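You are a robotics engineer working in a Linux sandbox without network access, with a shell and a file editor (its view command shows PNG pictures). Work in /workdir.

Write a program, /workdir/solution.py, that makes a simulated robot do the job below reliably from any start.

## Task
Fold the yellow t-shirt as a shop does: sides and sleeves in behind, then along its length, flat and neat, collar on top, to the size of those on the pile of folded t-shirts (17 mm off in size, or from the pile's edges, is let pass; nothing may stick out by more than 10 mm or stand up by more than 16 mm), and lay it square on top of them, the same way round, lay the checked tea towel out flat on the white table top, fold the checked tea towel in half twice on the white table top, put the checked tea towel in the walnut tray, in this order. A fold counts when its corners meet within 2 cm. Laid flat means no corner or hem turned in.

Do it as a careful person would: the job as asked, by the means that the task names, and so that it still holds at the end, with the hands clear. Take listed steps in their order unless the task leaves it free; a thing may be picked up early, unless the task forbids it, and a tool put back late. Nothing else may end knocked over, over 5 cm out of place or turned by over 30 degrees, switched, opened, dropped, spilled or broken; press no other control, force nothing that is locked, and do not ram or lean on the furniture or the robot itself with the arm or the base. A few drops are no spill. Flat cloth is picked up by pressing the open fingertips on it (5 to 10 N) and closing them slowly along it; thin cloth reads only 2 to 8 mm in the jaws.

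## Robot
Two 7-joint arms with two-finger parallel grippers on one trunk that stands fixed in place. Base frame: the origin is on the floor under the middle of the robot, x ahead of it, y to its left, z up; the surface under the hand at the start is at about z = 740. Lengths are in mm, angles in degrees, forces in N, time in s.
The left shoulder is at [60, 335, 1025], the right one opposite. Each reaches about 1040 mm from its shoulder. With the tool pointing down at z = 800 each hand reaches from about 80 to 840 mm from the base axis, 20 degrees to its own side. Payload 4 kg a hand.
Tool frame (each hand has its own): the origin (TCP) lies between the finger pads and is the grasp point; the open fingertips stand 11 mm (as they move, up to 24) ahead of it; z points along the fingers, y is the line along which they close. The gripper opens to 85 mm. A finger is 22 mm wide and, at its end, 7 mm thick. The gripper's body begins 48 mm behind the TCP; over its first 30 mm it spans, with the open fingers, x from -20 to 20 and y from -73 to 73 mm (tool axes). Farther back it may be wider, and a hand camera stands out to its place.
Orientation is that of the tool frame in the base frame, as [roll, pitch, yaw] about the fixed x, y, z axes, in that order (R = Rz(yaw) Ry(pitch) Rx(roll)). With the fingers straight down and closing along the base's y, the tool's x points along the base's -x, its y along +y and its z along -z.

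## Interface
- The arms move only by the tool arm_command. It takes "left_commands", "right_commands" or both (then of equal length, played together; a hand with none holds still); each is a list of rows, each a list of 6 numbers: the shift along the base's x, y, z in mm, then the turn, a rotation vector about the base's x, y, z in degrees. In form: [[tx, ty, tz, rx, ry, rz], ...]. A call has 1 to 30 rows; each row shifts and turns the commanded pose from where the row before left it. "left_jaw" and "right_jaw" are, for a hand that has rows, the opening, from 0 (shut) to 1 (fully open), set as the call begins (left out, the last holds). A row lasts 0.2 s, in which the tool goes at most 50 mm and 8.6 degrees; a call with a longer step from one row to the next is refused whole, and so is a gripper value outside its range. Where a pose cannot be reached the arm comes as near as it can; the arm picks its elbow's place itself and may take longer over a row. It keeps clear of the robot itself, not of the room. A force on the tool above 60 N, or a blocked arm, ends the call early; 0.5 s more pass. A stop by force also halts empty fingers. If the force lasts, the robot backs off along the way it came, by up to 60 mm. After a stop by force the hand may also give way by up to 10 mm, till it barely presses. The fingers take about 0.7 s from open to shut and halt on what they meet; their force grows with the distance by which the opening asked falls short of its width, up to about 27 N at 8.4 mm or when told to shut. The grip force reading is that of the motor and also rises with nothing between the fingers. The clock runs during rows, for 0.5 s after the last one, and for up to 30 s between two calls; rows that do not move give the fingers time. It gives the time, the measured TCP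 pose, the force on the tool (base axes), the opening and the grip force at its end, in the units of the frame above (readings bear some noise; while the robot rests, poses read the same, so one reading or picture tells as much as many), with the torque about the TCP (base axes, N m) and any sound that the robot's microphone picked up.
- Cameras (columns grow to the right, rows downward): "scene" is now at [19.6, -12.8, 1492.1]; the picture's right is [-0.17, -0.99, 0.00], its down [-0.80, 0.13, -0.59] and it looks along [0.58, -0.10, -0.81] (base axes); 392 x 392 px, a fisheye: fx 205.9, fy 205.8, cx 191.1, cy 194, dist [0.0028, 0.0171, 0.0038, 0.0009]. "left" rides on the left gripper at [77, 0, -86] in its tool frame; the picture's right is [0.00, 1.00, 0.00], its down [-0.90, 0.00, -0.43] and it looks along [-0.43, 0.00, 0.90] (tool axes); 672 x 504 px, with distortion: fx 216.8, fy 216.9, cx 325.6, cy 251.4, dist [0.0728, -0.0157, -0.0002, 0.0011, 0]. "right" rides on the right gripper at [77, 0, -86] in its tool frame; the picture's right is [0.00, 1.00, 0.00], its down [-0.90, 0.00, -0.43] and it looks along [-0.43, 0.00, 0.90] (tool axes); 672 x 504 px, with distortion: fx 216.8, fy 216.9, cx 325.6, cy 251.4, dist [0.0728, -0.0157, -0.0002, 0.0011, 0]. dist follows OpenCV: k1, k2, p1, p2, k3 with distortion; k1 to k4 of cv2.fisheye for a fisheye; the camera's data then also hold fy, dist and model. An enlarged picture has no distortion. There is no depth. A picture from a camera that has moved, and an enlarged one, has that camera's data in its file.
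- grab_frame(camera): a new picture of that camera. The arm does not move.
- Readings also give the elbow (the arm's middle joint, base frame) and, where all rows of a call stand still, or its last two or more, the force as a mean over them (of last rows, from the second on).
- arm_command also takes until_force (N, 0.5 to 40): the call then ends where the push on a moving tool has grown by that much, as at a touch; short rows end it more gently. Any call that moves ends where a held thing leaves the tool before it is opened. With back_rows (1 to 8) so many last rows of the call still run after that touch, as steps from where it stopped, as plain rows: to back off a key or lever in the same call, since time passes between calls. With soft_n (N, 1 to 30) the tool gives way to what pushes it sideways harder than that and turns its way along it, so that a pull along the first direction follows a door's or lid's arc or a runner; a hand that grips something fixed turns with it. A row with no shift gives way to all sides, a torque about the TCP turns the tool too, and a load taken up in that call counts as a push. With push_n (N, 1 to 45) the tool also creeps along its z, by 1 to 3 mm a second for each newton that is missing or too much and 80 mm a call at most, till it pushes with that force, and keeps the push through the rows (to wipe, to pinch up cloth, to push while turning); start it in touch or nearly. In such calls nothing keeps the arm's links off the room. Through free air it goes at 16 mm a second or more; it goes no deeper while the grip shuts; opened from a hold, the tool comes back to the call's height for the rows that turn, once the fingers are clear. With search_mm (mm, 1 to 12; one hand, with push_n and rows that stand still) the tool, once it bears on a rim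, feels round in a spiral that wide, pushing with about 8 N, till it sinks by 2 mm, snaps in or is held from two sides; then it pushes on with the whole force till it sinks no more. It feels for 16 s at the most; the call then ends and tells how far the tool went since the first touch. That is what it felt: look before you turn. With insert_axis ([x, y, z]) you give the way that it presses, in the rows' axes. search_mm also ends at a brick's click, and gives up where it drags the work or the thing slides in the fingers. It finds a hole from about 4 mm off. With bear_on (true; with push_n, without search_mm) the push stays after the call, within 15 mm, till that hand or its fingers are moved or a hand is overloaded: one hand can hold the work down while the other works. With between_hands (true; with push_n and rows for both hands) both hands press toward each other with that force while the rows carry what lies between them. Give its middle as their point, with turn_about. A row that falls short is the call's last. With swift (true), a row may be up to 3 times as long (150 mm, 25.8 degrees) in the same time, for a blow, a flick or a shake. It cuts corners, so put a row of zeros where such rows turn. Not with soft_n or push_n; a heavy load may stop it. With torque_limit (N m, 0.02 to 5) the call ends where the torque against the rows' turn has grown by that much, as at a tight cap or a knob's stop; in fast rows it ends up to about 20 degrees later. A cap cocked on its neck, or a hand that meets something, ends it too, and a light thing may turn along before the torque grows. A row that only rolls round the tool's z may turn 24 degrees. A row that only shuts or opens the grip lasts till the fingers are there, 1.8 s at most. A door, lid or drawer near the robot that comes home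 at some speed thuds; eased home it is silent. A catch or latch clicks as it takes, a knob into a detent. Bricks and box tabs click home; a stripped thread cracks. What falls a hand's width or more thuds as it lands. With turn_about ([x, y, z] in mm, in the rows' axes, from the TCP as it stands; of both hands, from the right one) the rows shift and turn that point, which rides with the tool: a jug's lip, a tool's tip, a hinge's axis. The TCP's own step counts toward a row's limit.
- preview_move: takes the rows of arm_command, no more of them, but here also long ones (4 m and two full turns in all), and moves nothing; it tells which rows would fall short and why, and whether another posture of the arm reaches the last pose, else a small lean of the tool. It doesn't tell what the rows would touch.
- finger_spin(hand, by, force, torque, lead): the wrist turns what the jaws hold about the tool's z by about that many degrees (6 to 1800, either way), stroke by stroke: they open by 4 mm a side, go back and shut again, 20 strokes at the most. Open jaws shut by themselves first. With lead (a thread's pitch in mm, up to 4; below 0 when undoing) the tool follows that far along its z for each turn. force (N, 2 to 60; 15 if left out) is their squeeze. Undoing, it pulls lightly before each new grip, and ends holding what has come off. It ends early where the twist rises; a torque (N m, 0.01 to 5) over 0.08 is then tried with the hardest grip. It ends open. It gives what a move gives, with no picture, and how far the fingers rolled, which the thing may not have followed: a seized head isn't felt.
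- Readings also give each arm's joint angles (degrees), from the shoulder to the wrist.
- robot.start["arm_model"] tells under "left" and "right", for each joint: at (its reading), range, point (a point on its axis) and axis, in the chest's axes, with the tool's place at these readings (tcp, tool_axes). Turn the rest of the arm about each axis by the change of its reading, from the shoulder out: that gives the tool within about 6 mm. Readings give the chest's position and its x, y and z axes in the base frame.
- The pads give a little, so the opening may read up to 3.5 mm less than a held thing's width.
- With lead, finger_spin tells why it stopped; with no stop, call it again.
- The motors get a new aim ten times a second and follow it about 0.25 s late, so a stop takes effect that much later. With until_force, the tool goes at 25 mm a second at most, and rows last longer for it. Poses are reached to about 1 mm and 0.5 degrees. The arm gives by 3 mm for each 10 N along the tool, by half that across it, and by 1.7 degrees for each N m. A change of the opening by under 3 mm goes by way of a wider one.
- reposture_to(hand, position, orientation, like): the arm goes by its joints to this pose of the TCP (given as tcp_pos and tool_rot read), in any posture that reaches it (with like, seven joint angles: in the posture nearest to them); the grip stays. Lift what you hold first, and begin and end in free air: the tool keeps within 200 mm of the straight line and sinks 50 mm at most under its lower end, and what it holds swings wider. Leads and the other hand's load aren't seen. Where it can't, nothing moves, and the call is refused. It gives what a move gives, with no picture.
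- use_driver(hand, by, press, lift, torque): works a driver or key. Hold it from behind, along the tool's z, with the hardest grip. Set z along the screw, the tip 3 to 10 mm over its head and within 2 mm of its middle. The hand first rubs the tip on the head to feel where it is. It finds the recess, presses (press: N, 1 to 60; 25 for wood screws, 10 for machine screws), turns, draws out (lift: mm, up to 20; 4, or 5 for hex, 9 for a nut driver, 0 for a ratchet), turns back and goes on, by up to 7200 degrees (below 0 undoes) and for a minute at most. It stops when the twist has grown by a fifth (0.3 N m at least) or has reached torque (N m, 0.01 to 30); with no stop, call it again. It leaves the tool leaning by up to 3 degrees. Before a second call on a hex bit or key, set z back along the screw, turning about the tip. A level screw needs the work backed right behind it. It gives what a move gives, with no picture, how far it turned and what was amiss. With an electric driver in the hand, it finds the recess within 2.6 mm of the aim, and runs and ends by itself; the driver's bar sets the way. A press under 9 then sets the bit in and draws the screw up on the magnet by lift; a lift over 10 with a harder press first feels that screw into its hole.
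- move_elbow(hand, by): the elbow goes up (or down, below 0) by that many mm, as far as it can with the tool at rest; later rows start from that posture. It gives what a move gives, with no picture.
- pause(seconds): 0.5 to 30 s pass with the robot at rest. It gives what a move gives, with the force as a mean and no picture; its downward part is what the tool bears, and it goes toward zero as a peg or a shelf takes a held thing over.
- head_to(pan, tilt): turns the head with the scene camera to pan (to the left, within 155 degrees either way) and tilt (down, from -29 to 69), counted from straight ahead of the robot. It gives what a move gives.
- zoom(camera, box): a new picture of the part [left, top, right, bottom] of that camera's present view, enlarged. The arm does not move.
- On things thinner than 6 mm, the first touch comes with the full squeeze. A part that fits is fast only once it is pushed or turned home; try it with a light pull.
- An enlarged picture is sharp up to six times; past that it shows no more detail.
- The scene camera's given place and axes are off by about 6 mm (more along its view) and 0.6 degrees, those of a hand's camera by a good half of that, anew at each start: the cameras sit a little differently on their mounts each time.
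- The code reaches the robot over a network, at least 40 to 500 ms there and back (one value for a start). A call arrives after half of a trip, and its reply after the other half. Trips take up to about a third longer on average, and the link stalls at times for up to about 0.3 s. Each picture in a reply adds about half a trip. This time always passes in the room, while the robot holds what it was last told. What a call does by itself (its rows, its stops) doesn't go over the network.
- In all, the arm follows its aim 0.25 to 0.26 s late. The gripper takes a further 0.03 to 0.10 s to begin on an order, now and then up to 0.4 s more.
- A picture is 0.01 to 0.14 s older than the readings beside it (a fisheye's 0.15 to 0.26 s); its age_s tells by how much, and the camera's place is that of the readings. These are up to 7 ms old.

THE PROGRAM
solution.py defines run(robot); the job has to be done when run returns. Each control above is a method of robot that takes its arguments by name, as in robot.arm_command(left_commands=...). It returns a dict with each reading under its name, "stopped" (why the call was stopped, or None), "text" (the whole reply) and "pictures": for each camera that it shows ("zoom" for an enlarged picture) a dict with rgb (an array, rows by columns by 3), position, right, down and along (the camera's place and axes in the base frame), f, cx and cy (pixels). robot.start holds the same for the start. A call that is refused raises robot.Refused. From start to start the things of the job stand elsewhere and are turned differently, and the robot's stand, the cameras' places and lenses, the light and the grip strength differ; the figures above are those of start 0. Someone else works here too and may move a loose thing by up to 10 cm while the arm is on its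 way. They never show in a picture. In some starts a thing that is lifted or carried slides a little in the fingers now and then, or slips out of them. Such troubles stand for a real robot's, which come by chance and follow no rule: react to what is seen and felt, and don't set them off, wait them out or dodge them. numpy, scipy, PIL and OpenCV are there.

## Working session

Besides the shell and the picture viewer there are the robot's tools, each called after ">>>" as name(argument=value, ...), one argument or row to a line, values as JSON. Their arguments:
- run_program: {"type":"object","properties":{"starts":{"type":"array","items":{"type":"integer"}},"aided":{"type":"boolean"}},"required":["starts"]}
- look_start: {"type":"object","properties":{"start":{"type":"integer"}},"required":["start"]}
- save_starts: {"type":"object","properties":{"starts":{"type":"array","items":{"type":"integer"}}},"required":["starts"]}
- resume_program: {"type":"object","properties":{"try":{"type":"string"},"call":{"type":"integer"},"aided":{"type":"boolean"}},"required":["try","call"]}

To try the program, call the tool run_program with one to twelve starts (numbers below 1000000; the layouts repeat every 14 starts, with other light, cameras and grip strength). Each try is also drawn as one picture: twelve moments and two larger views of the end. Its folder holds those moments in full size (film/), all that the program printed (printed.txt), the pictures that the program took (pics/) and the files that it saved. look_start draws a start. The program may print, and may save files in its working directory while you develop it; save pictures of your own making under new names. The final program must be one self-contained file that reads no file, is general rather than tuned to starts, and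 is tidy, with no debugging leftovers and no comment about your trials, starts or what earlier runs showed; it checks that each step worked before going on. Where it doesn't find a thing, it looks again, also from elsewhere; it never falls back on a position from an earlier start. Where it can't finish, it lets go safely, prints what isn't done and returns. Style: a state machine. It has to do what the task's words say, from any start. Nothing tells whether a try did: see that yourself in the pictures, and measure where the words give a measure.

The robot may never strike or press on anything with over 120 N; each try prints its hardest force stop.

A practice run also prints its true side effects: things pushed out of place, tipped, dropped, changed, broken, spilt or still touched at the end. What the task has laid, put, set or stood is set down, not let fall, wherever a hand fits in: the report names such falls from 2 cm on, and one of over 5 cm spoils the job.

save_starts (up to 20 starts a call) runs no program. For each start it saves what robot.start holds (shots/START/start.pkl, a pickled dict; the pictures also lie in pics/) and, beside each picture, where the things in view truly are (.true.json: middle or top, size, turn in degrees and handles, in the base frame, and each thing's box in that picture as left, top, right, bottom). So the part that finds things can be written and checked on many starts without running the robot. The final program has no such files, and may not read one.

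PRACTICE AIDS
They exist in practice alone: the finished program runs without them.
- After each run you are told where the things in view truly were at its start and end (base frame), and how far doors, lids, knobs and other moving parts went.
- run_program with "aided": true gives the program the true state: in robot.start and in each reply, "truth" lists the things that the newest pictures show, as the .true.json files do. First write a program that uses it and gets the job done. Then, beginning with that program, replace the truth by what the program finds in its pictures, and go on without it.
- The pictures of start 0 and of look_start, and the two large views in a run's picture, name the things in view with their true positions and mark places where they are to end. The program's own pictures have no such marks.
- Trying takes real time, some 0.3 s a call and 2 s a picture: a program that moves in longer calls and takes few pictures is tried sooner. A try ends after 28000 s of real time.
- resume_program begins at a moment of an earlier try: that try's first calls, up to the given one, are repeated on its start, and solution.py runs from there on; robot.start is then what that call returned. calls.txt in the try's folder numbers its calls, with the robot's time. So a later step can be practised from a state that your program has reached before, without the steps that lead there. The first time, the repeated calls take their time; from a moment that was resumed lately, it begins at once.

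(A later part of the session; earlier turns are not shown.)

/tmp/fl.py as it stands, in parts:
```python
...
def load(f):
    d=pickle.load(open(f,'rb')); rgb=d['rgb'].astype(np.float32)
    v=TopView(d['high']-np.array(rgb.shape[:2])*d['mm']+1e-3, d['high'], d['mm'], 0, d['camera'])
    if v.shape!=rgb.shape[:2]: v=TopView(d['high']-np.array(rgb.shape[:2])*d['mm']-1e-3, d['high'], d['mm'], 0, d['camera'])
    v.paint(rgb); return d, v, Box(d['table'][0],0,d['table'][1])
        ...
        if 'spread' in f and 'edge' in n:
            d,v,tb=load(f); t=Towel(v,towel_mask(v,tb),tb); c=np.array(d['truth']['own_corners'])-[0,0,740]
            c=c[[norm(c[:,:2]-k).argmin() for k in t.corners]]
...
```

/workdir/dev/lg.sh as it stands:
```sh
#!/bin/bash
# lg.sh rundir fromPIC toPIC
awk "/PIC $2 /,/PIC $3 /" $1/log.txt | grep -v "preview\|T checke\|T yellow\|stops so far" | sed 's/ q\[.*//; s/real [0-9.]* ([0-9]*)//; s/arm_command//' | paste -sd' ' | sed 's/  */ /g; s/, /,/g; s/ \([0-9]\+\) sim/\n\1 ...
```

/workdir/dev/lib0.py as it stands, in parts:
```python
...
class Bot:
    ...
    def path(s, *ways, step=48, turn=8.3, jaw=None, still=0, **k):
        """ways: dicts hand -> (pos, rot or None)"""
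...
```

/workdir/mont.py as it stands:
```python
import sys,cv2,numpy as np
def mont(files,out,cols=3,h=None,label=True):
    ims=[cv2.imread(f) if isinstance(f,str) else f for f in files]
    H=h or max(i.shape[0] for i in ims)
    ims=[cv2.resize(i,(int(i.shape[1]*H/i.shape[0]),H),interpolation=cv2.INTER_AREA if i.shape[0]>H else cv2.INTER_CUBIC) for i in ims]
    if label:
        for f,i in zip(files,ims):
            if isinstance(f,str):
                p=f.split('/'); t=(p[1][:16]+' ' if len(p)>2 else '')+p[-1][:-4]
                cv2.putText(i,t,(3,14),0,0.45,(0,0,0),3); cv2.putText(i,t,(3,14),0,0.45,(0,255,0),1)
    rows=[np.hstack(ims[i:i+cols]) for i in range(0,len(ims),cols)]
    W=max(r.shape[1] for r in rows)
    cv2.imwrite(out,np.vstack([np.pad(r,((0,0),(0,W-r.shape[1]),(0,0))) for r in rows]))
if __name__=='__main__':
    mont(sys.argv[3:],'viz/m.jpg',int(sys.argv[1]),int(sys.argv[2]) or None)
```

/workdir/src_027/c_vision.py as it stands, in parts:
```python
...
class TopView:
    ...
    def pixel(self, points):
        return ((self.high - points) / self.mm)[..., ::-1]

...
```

View /workdir/viz/m.jpg

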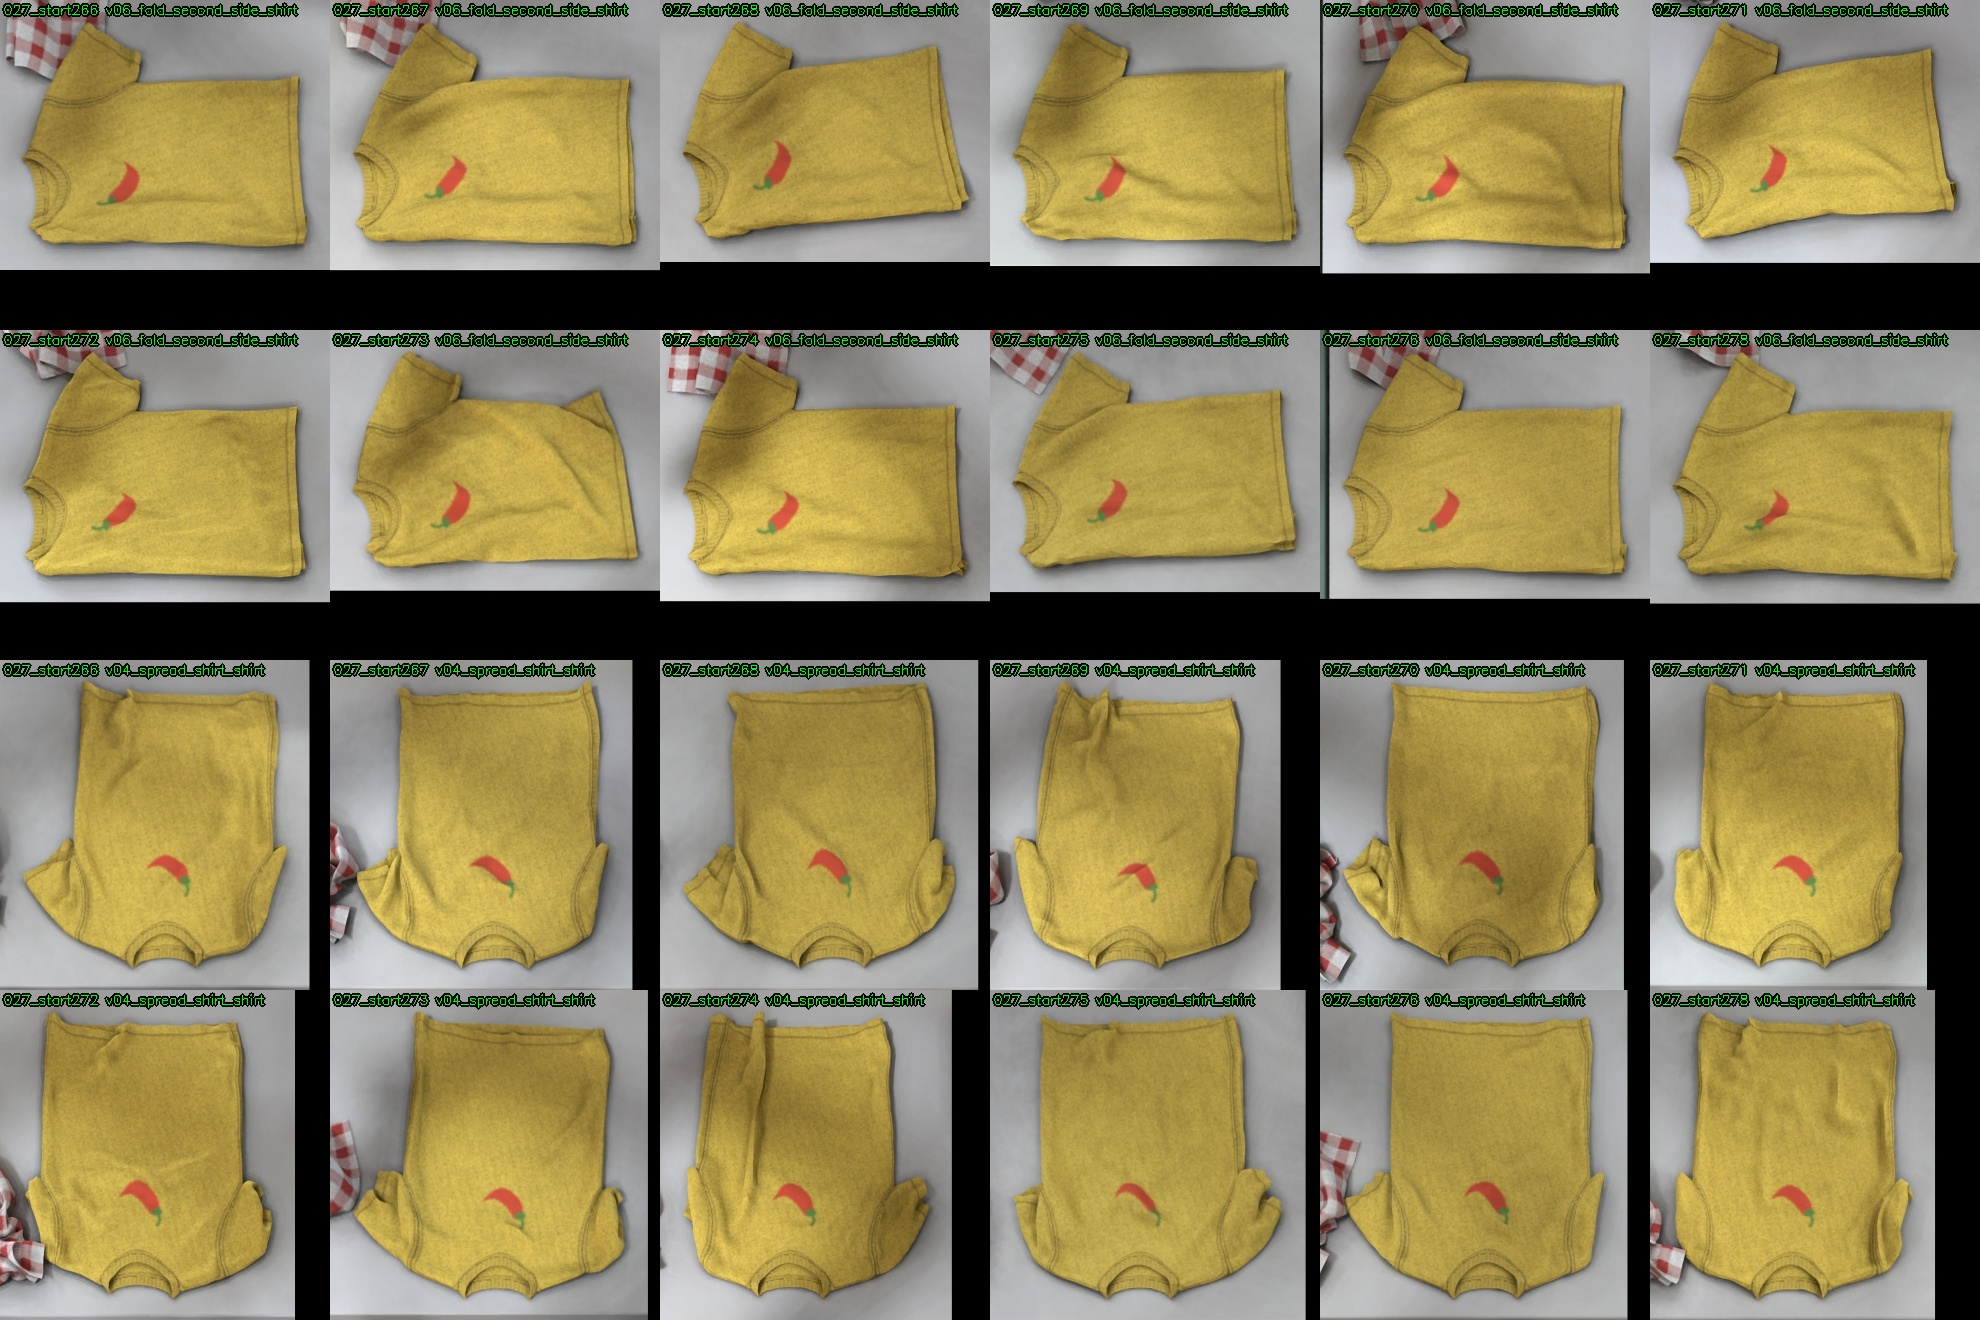

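```bash
cd /workdir && python3 mont.py 7 290 runs/027_start267/v{15,16,17,18,19,20,21,22,23,24,25,26,28,32}*.jpg runs/027_start275/v{16,17,18,19,20,21,22,23,24,25,26,27,28,29}*.jpg; grep "RES spread" runs/027_start267/log.txt runs/027_start275/log.txt -h | cut -c12-200 | sed 's/, /,/g' | grep sides
```

```text
 p17 c256 0.87 top 30 sides [-8,-89,-8,-83] z [9,1,2,16] D -6 vis 86 [-58,6,-67,-10] [9,10,-11,-2] D -2
 p18 c282 0.88 top 20 sides [-2,-77,-6,-75] z [6,1,1,1] D -6 vis 88 [-44,-9,-52,-17] [13,1,-8,9] D -5
 p19 c313 0.88 top 16 sides [0,-85,-9,-82] z [6,2,2,1] D -11 vis 88 [-43,-6,-55,-11] [8,2,-4,8] D -2
 p20 c333 0.88 top 16 sides [-1,-90,-18,-63] z [5,2,11,1] D -24 vis 89 [-35,-7,-42,-20] [-7,5,8,3] D 4
 p21 c364 0.9 top 15 sides [0,-89,-11,-63] z [5,2,4,1] D -25 vis 89 [-40,-19,-38,-4] [7,3,-7,4] D 2
 p22 c386 0.9 top 15 sides [-12,-66,-2,-66] z [11,2,4,1] D -18 vis 88 [-41,4,-49,-11] [6,10,-12,-3] D 8
 p23 c414 0.9 top 11 sides [-7,-65,0,-63] z [7,2,3,1] D -10 vis 89 [-42,-2,-39,-8] [6,6,-9,-3] D 6
 p24 c437 0.91 top 16 sides [0,-66,-13,-58] z [4,1,11,1] D 1 vis 89 [-33,-5,-42,-11] [-9,4,6,-2] D -7
 p25 c468 0.91 top 9 sides [-1,-64,-6,-60] z [4,1,4,1] D 2 vis 89 [-36,-6,-39,-9] [-9,4,6,-2] D -4
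 p26 c485 0.9 top 18 sides [0,-68,-15,-62] z [5,1,1,1] D -2 vis 88 [-34,-5,-35,-28] [-6,3,6,1] D 2
 p27 c516 0.9 top 13 sides [-4,-64,-6,-68] z [7,2,1,1] D 1 vis 88 [-41,-9,-38,-16] [-6,7,5,-2] D -1
 p28 c534 0.9 top 19 sides [-2,-85,-1,-60] z [5,1,1,1] D -10 vis 88 [-34,-10,-57,-5] [8,4,5,-14] D 13
 p29 c562 0.91 top 15 sides [0,-87,-1,-60] z [5,2,1,1] D -14 vis 89 [-34,-7,-57,-2] [5,5,1,-9] D 6
 p30 c584 0.91 top 20 sides [1,-70,-11,-62] z [5,1,10,1] D 1 vis 90 [-30,-4,-33,-20] [-3,5,5,-6] D 2
 p31 c615 0.91 top 11 sides [2,-67,-5,-62] z [4,1,1,1] D 0 vis 90 [-35,-2,-43,-16] [-3,6,5,-2] D -1
 p32 c637 0.9 top 16 sides [-8,-56,-10,-76] z [13,1,9,1] D 3 vis 88 [-58,-18,-34,-5] [4,3,6,0] D -12
 p16 c227 0.89 top 30 sides [3,0,-30,-49] z [4,1,1,2] D 16 vis 87 [-8,-43,-23,-1] [6,9,-32,8] D -17
 p17 c259 0.91 top 25 sides [-2,-5,-60,-23] z [3,1,1,1] D 41 vis 90 [-11,-41,-32,-8] [4,8,1,2] D -27
 p18 c285 0.89 top 24 sides [-4,-57,-64,-29] z [3,1,1,1] D 76 vis 88 [-50,-42,-37,-6] [7,14,4,13] D -50
 p19 c317 0.96 top 13 sides [1,-26,-61,-28] z [3,1,1,1] D 62 vis 94 [-32,-46,-1,-4] [8,6,19,1] D -3
 p20 c349 0.97 top 10 sides [1,-4,-55,-28] z [3,1,2,1] D 53 vis 96 [-10,-39,-2,-4] [3,5,16,-2] D -1
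 p21 c369 0.98 top 12 sides [1,-3,-50,-31] z [3,1,1,1] D 59 vis 96 [-8,-44,1,-4] [2,4,22,-4] D 0
 p22 c385 0.99 top 11 sides [1,-12,-1,0] z [3,1,1,1] D 8 vis 97 [-5,2,-23,-10] [4,5,2,-1] D -3
 p23 c413 0.99 top 8 sides [0,-3,-4,2] z [3,1,1,1] D 5 vis 97 [-3,-2,-16,-11] [4,4,4,-3] D -3
 p24 c441 0.91 top 26 sides [-8,-27,0,-6] z [12,1,1,1] D 3 vis 90 [-31,-6,-4,-15] [-14,-2,4,-2] D -13
 p25 c472 0.91 top 19 sides [-9,-11,-24,1] z [6,1,18,1] D -5 vis 89 [-16,-32,-4,-15] [-6,-2,4,-1] D 4
 p26 c490 0.99 top 14 sides [-2,0,-1,-16] z [7,2,1,3] D 10 vis 97 [-5,3,-26,-5] [4,4,3,-2] D -5
 p27 c518 1.0 top 7 sides [-5,1,-2,-1] z [5,2,1,2] D 4 vis 98 [-5,-2,-10,-9] [4,3,0,0] D -2
 p28 c535 0.95 top 28 sides [1,-3,-29,-11] z [5,1,3,1] D 21 vis 95 [12,-3,-2,-42] [-3,6,5,-3] D -6
 p29 c567 0.98 top 7 sides [2,-1,-8,-4] z [5,2,1,2] D 7 vis 96 [-12,-2,-6,-12] [-1,2,5,-3] D -4
```

View /workdir/viz/m.jpg

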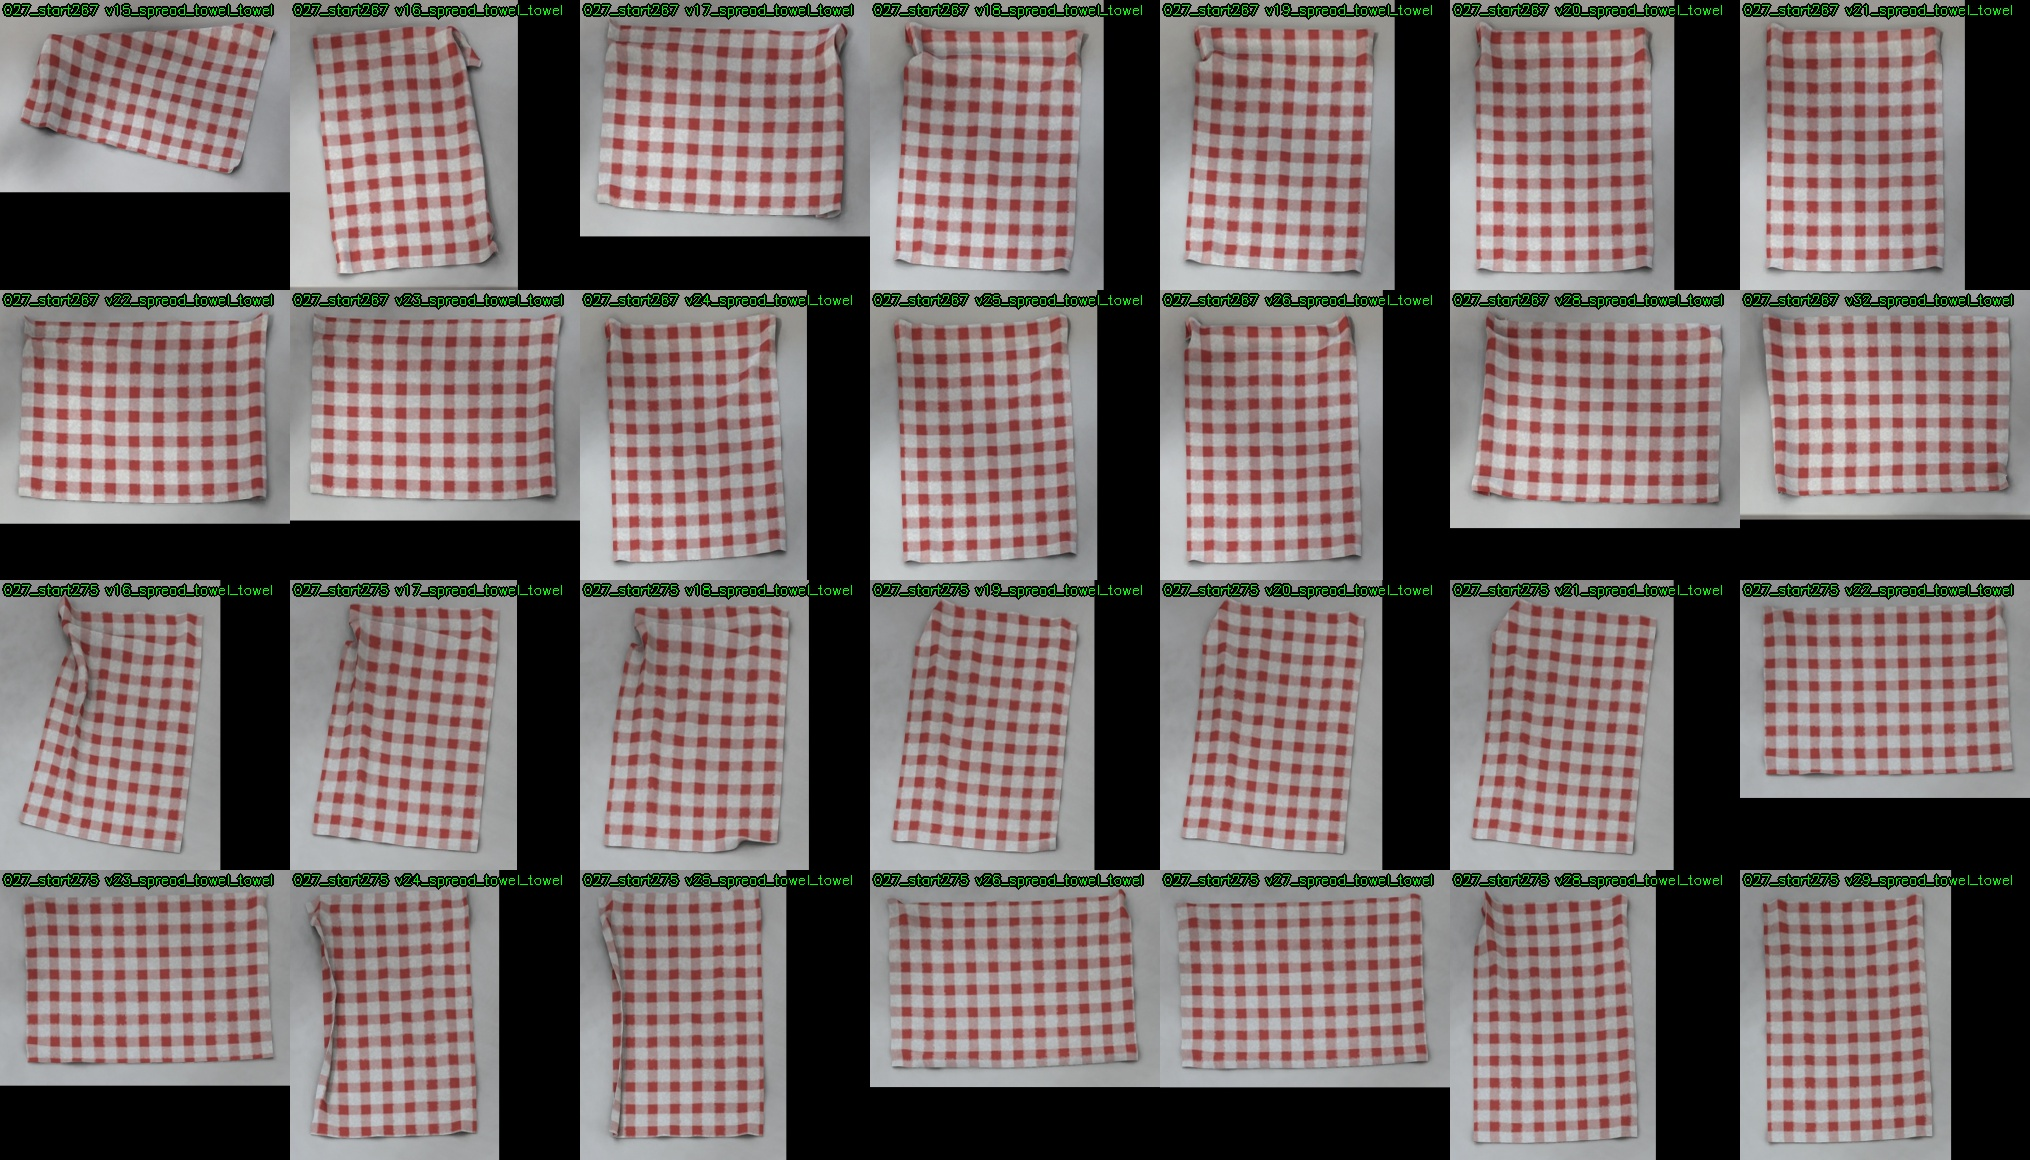

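```bash
cd /workdir && cat > /tmp/z.py <<'E'
import sys; sys.path.insert(0,'/tmp')
from fl import *
ims=[]
for n in sys.argv[2:]:
    f=glob.glob('/workdir/runs/%s/v%s_*.pkl'%(sys.argv[1],n))[0]; d,v,tb=load(f)
    im=cv2.resize(np.clip(v.rgb[:,:,::-1]*170,0,255).astype(np.uint8),None,fx=1.5,fy=1.5,interpolation=cv2.INTER_CUBIC)
    for i,c in enumerate(d['truth']['own_corners']):
        p=(v.pixel(np.array(c[:2]))*1.5).astype(int).tolist(); cv2.circle(im,p,3,(255,0,0),-1); cv2.putText(im,'%d z%d'%(i,c[2]-740),(p[0]+4,p[1]-6),0,.5,(255,0,0),1)
    ims.append(np.pad(im,((0,max(0,780-im.shape[0])),(0,4),(0,0)))[:780])
cv2.imwrite('/workdir/viz/m.jpg',np.hstack(ims))
E
python3 /tmp/z.py 027_start267 16 17 19 25; grep "NOTE lift" runs/027_start267/log.txt | sed 's/, /,/g' | tr '\n' ' '; dev/lg.sh runs/027_start267 19 20 170 | grep -v "^[0-9]* [0-9.]* real" | head -20
```

```text
NOTE lift False [[1023,397],[656,284]] NOTE lift True [[523,-26],[790,-108]] NOTE lift True [[760,190],[372,149]] NOTE lift True [[468,-119],[768,-127]] NOTE lift True [[867,-125],[875,163]] NOTE lift True [[855,160],[458,163]] NOTE lift True [[855,160],[458,163]] NOTE lift True [[446,-122],[738,-131]] NOTE lift True [[861,-121],[853,164]] NOTE lift True [[465,-136],[862,-120]] NOTE lift True [[465,-136],[862,-120]] NOTE lift True [[772,246],[481,271]] NOTE lift True [[856,160],[455,153]] PIC 19 call 313 RES spread_ p19 c313 0.88 top 16 sides [0,-85,-9,-82] z [6,2,2,1] D -11 vis 88 [-43,-6,-55,-11] [8,2,-4,8] D -2 STATE lift_towel call
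315 692.8 rows 15 {'left_jaw': 0.45,'right_jaw': 0.45} l [850.5,145.3,897.6] F[-0.5,-0.3,-0.3] w38.0 g0 r [845.7,-102.6,899.1] F[0.1,1.1,-0.5] w37.7 g0
316 694.8 rows 4 l [852.1,146.1,769.8] F[0.6,-0.3,0.5] w38.0 g0 r [844.3,-105.9,769.0] F[-0.7,-0.9,0.1] w37.7 g0
317 696.4 rows 3 {'push_n': 7.0} l [855.6,145.6,766.8] F[-0.6,0.2,2.8] w38.4 g0 r [847.3,-105.3,766.6] F[-0.4,-0.2,3.1] w38.1 g2
318 698.0 rows 3 {'push_n': 7.0} l [856.5,145.4,766.8] F[-1.1,0.4,5.4] w37.8 g1 r [848.5,-105.4,766.6] F[-1.4,0.2,5.6] w38.1 g0
319 703.9 rows 1 {'left_jaw': 0.0,'right_jaw': 0.0,'push_n': 7.0} l [857.1,141.6,767.9] F[-1.0,-3.3,7.1] w3.0 g6 r [849.2,-102.3,767.8] F[-0.2,1.6,7.3] w3.3 g21
320 706.4 rows 1 {'left_jaw': 0.04} l [856.6,140.3,768.3] F[0.4,-0.8,0.7] w3.9 g0
321 707.8 rows 1 {'left_jaw': 0.0} l [856.3,140.0,768.5] F[0.1,-0.8,0.6] w2.5 g21
322 711.6 rows 14 l [547.0,144.9,1234.1] F[-0.1,-0.4,-0.1] w2.5 g21 r [547.7,-103.3,1232.7] F[0.8,1.3,-2.1] w3.4 g21
323 713.1 rows 25 {'until_force': 2.8} stopped in row 2 (left hand): the force on the tool changed by as much as was asked; the commanded pose now lies on the row's line,
324 715.5 rows 7 l [296.7,142.0,1219.8] F[1.0,-0.6,0.4] w2.5 g21 r [295.5,-101.0,1217.3] F[-0.1,0.1,-0.4] w3.4 g21
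325 721.3 rows 23 l [822.8,141.3,791.6] F[0.4,0.6,-0.3] w2.5 g21 r [822.1,-103.0,791.1] F[-0.1,0.6,-0.3] w3.4 g20
326 722.7 rows 2 {'left_jaw': 0.53,'right_jaw': 0.53} l [822.8,142.3,793.4] F[0.6,0.2,-0.3] w44.5 g0 r [822.2,-102.7,793.2] F[-0.5,0.1,-0.2] w45.0 g0
327 724.5 rows 3 l [832.2,150.4,887.4] F[-0.8,-0.3,0.0] w44.5 g0 r [831.6,-111.4,886.1] F[1.3,-0.4,0.4] w45.0 g0 STATE spread_towel call
328 728.7 rows 15 l [380.1,518.7,1023.4] F[-0.1,0.5,0.0] w44.5 g0 r [380.8,-521.1,1023.4] F[0.2,-0.2,0.1] w45.0 g0 329 zoom 330 zoom 331 zoom 332 zoom 333 zoom PIC 20 cal
```

View /workdir/viz/m.jpg

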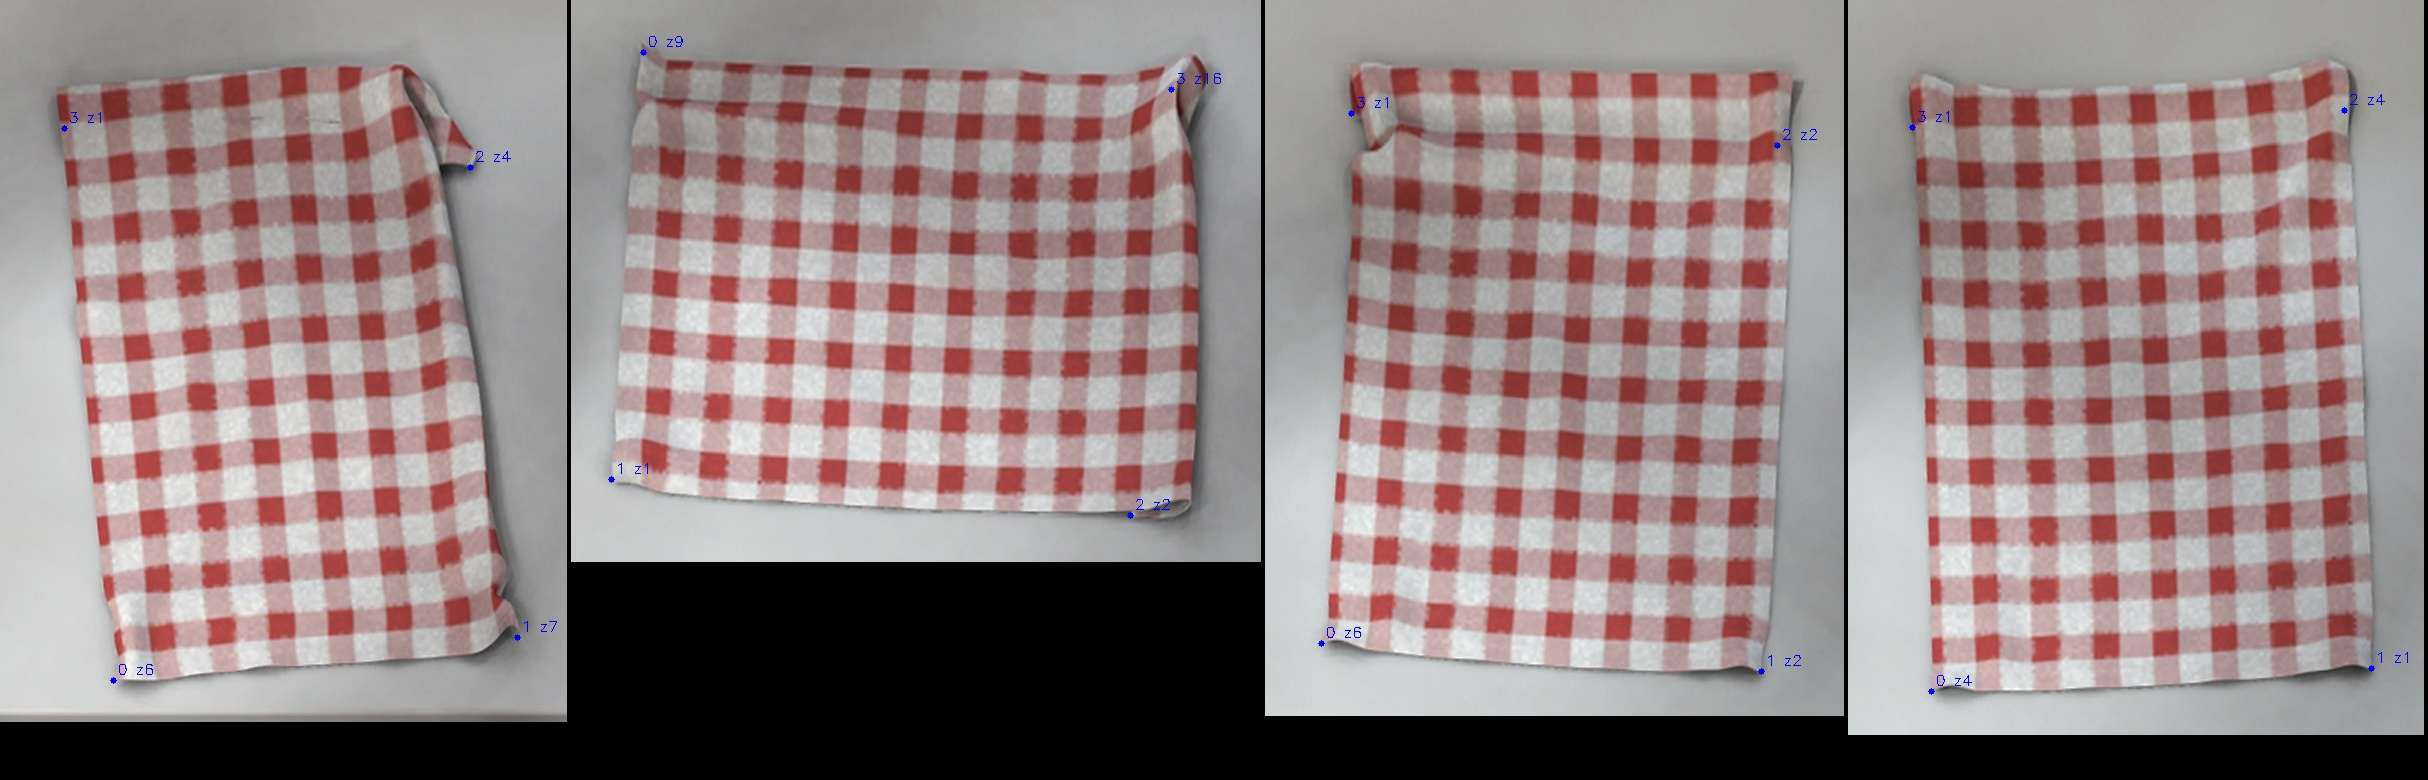

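```bash
cd /workdir && wc -l src/*.py && cat build.sh
```

```text
   113 src/a_geometry.py
   346 src/b_motion.py
   274 src/c_vision.py
   190 src/d_towel_vision.py
    68 src/e_shirt_vision.py
   473 src/f_handling.py
   614 src/g_job.py
  2078 total
#!/bin/bash
cd /workdir
if [ "$1" = final ]; then cat src/*.py > solution.py; else cat src/*.py dev/harness.py "$@" > solution.py; fi
python3 -c "import solution" && wc -l solution.py; date
```

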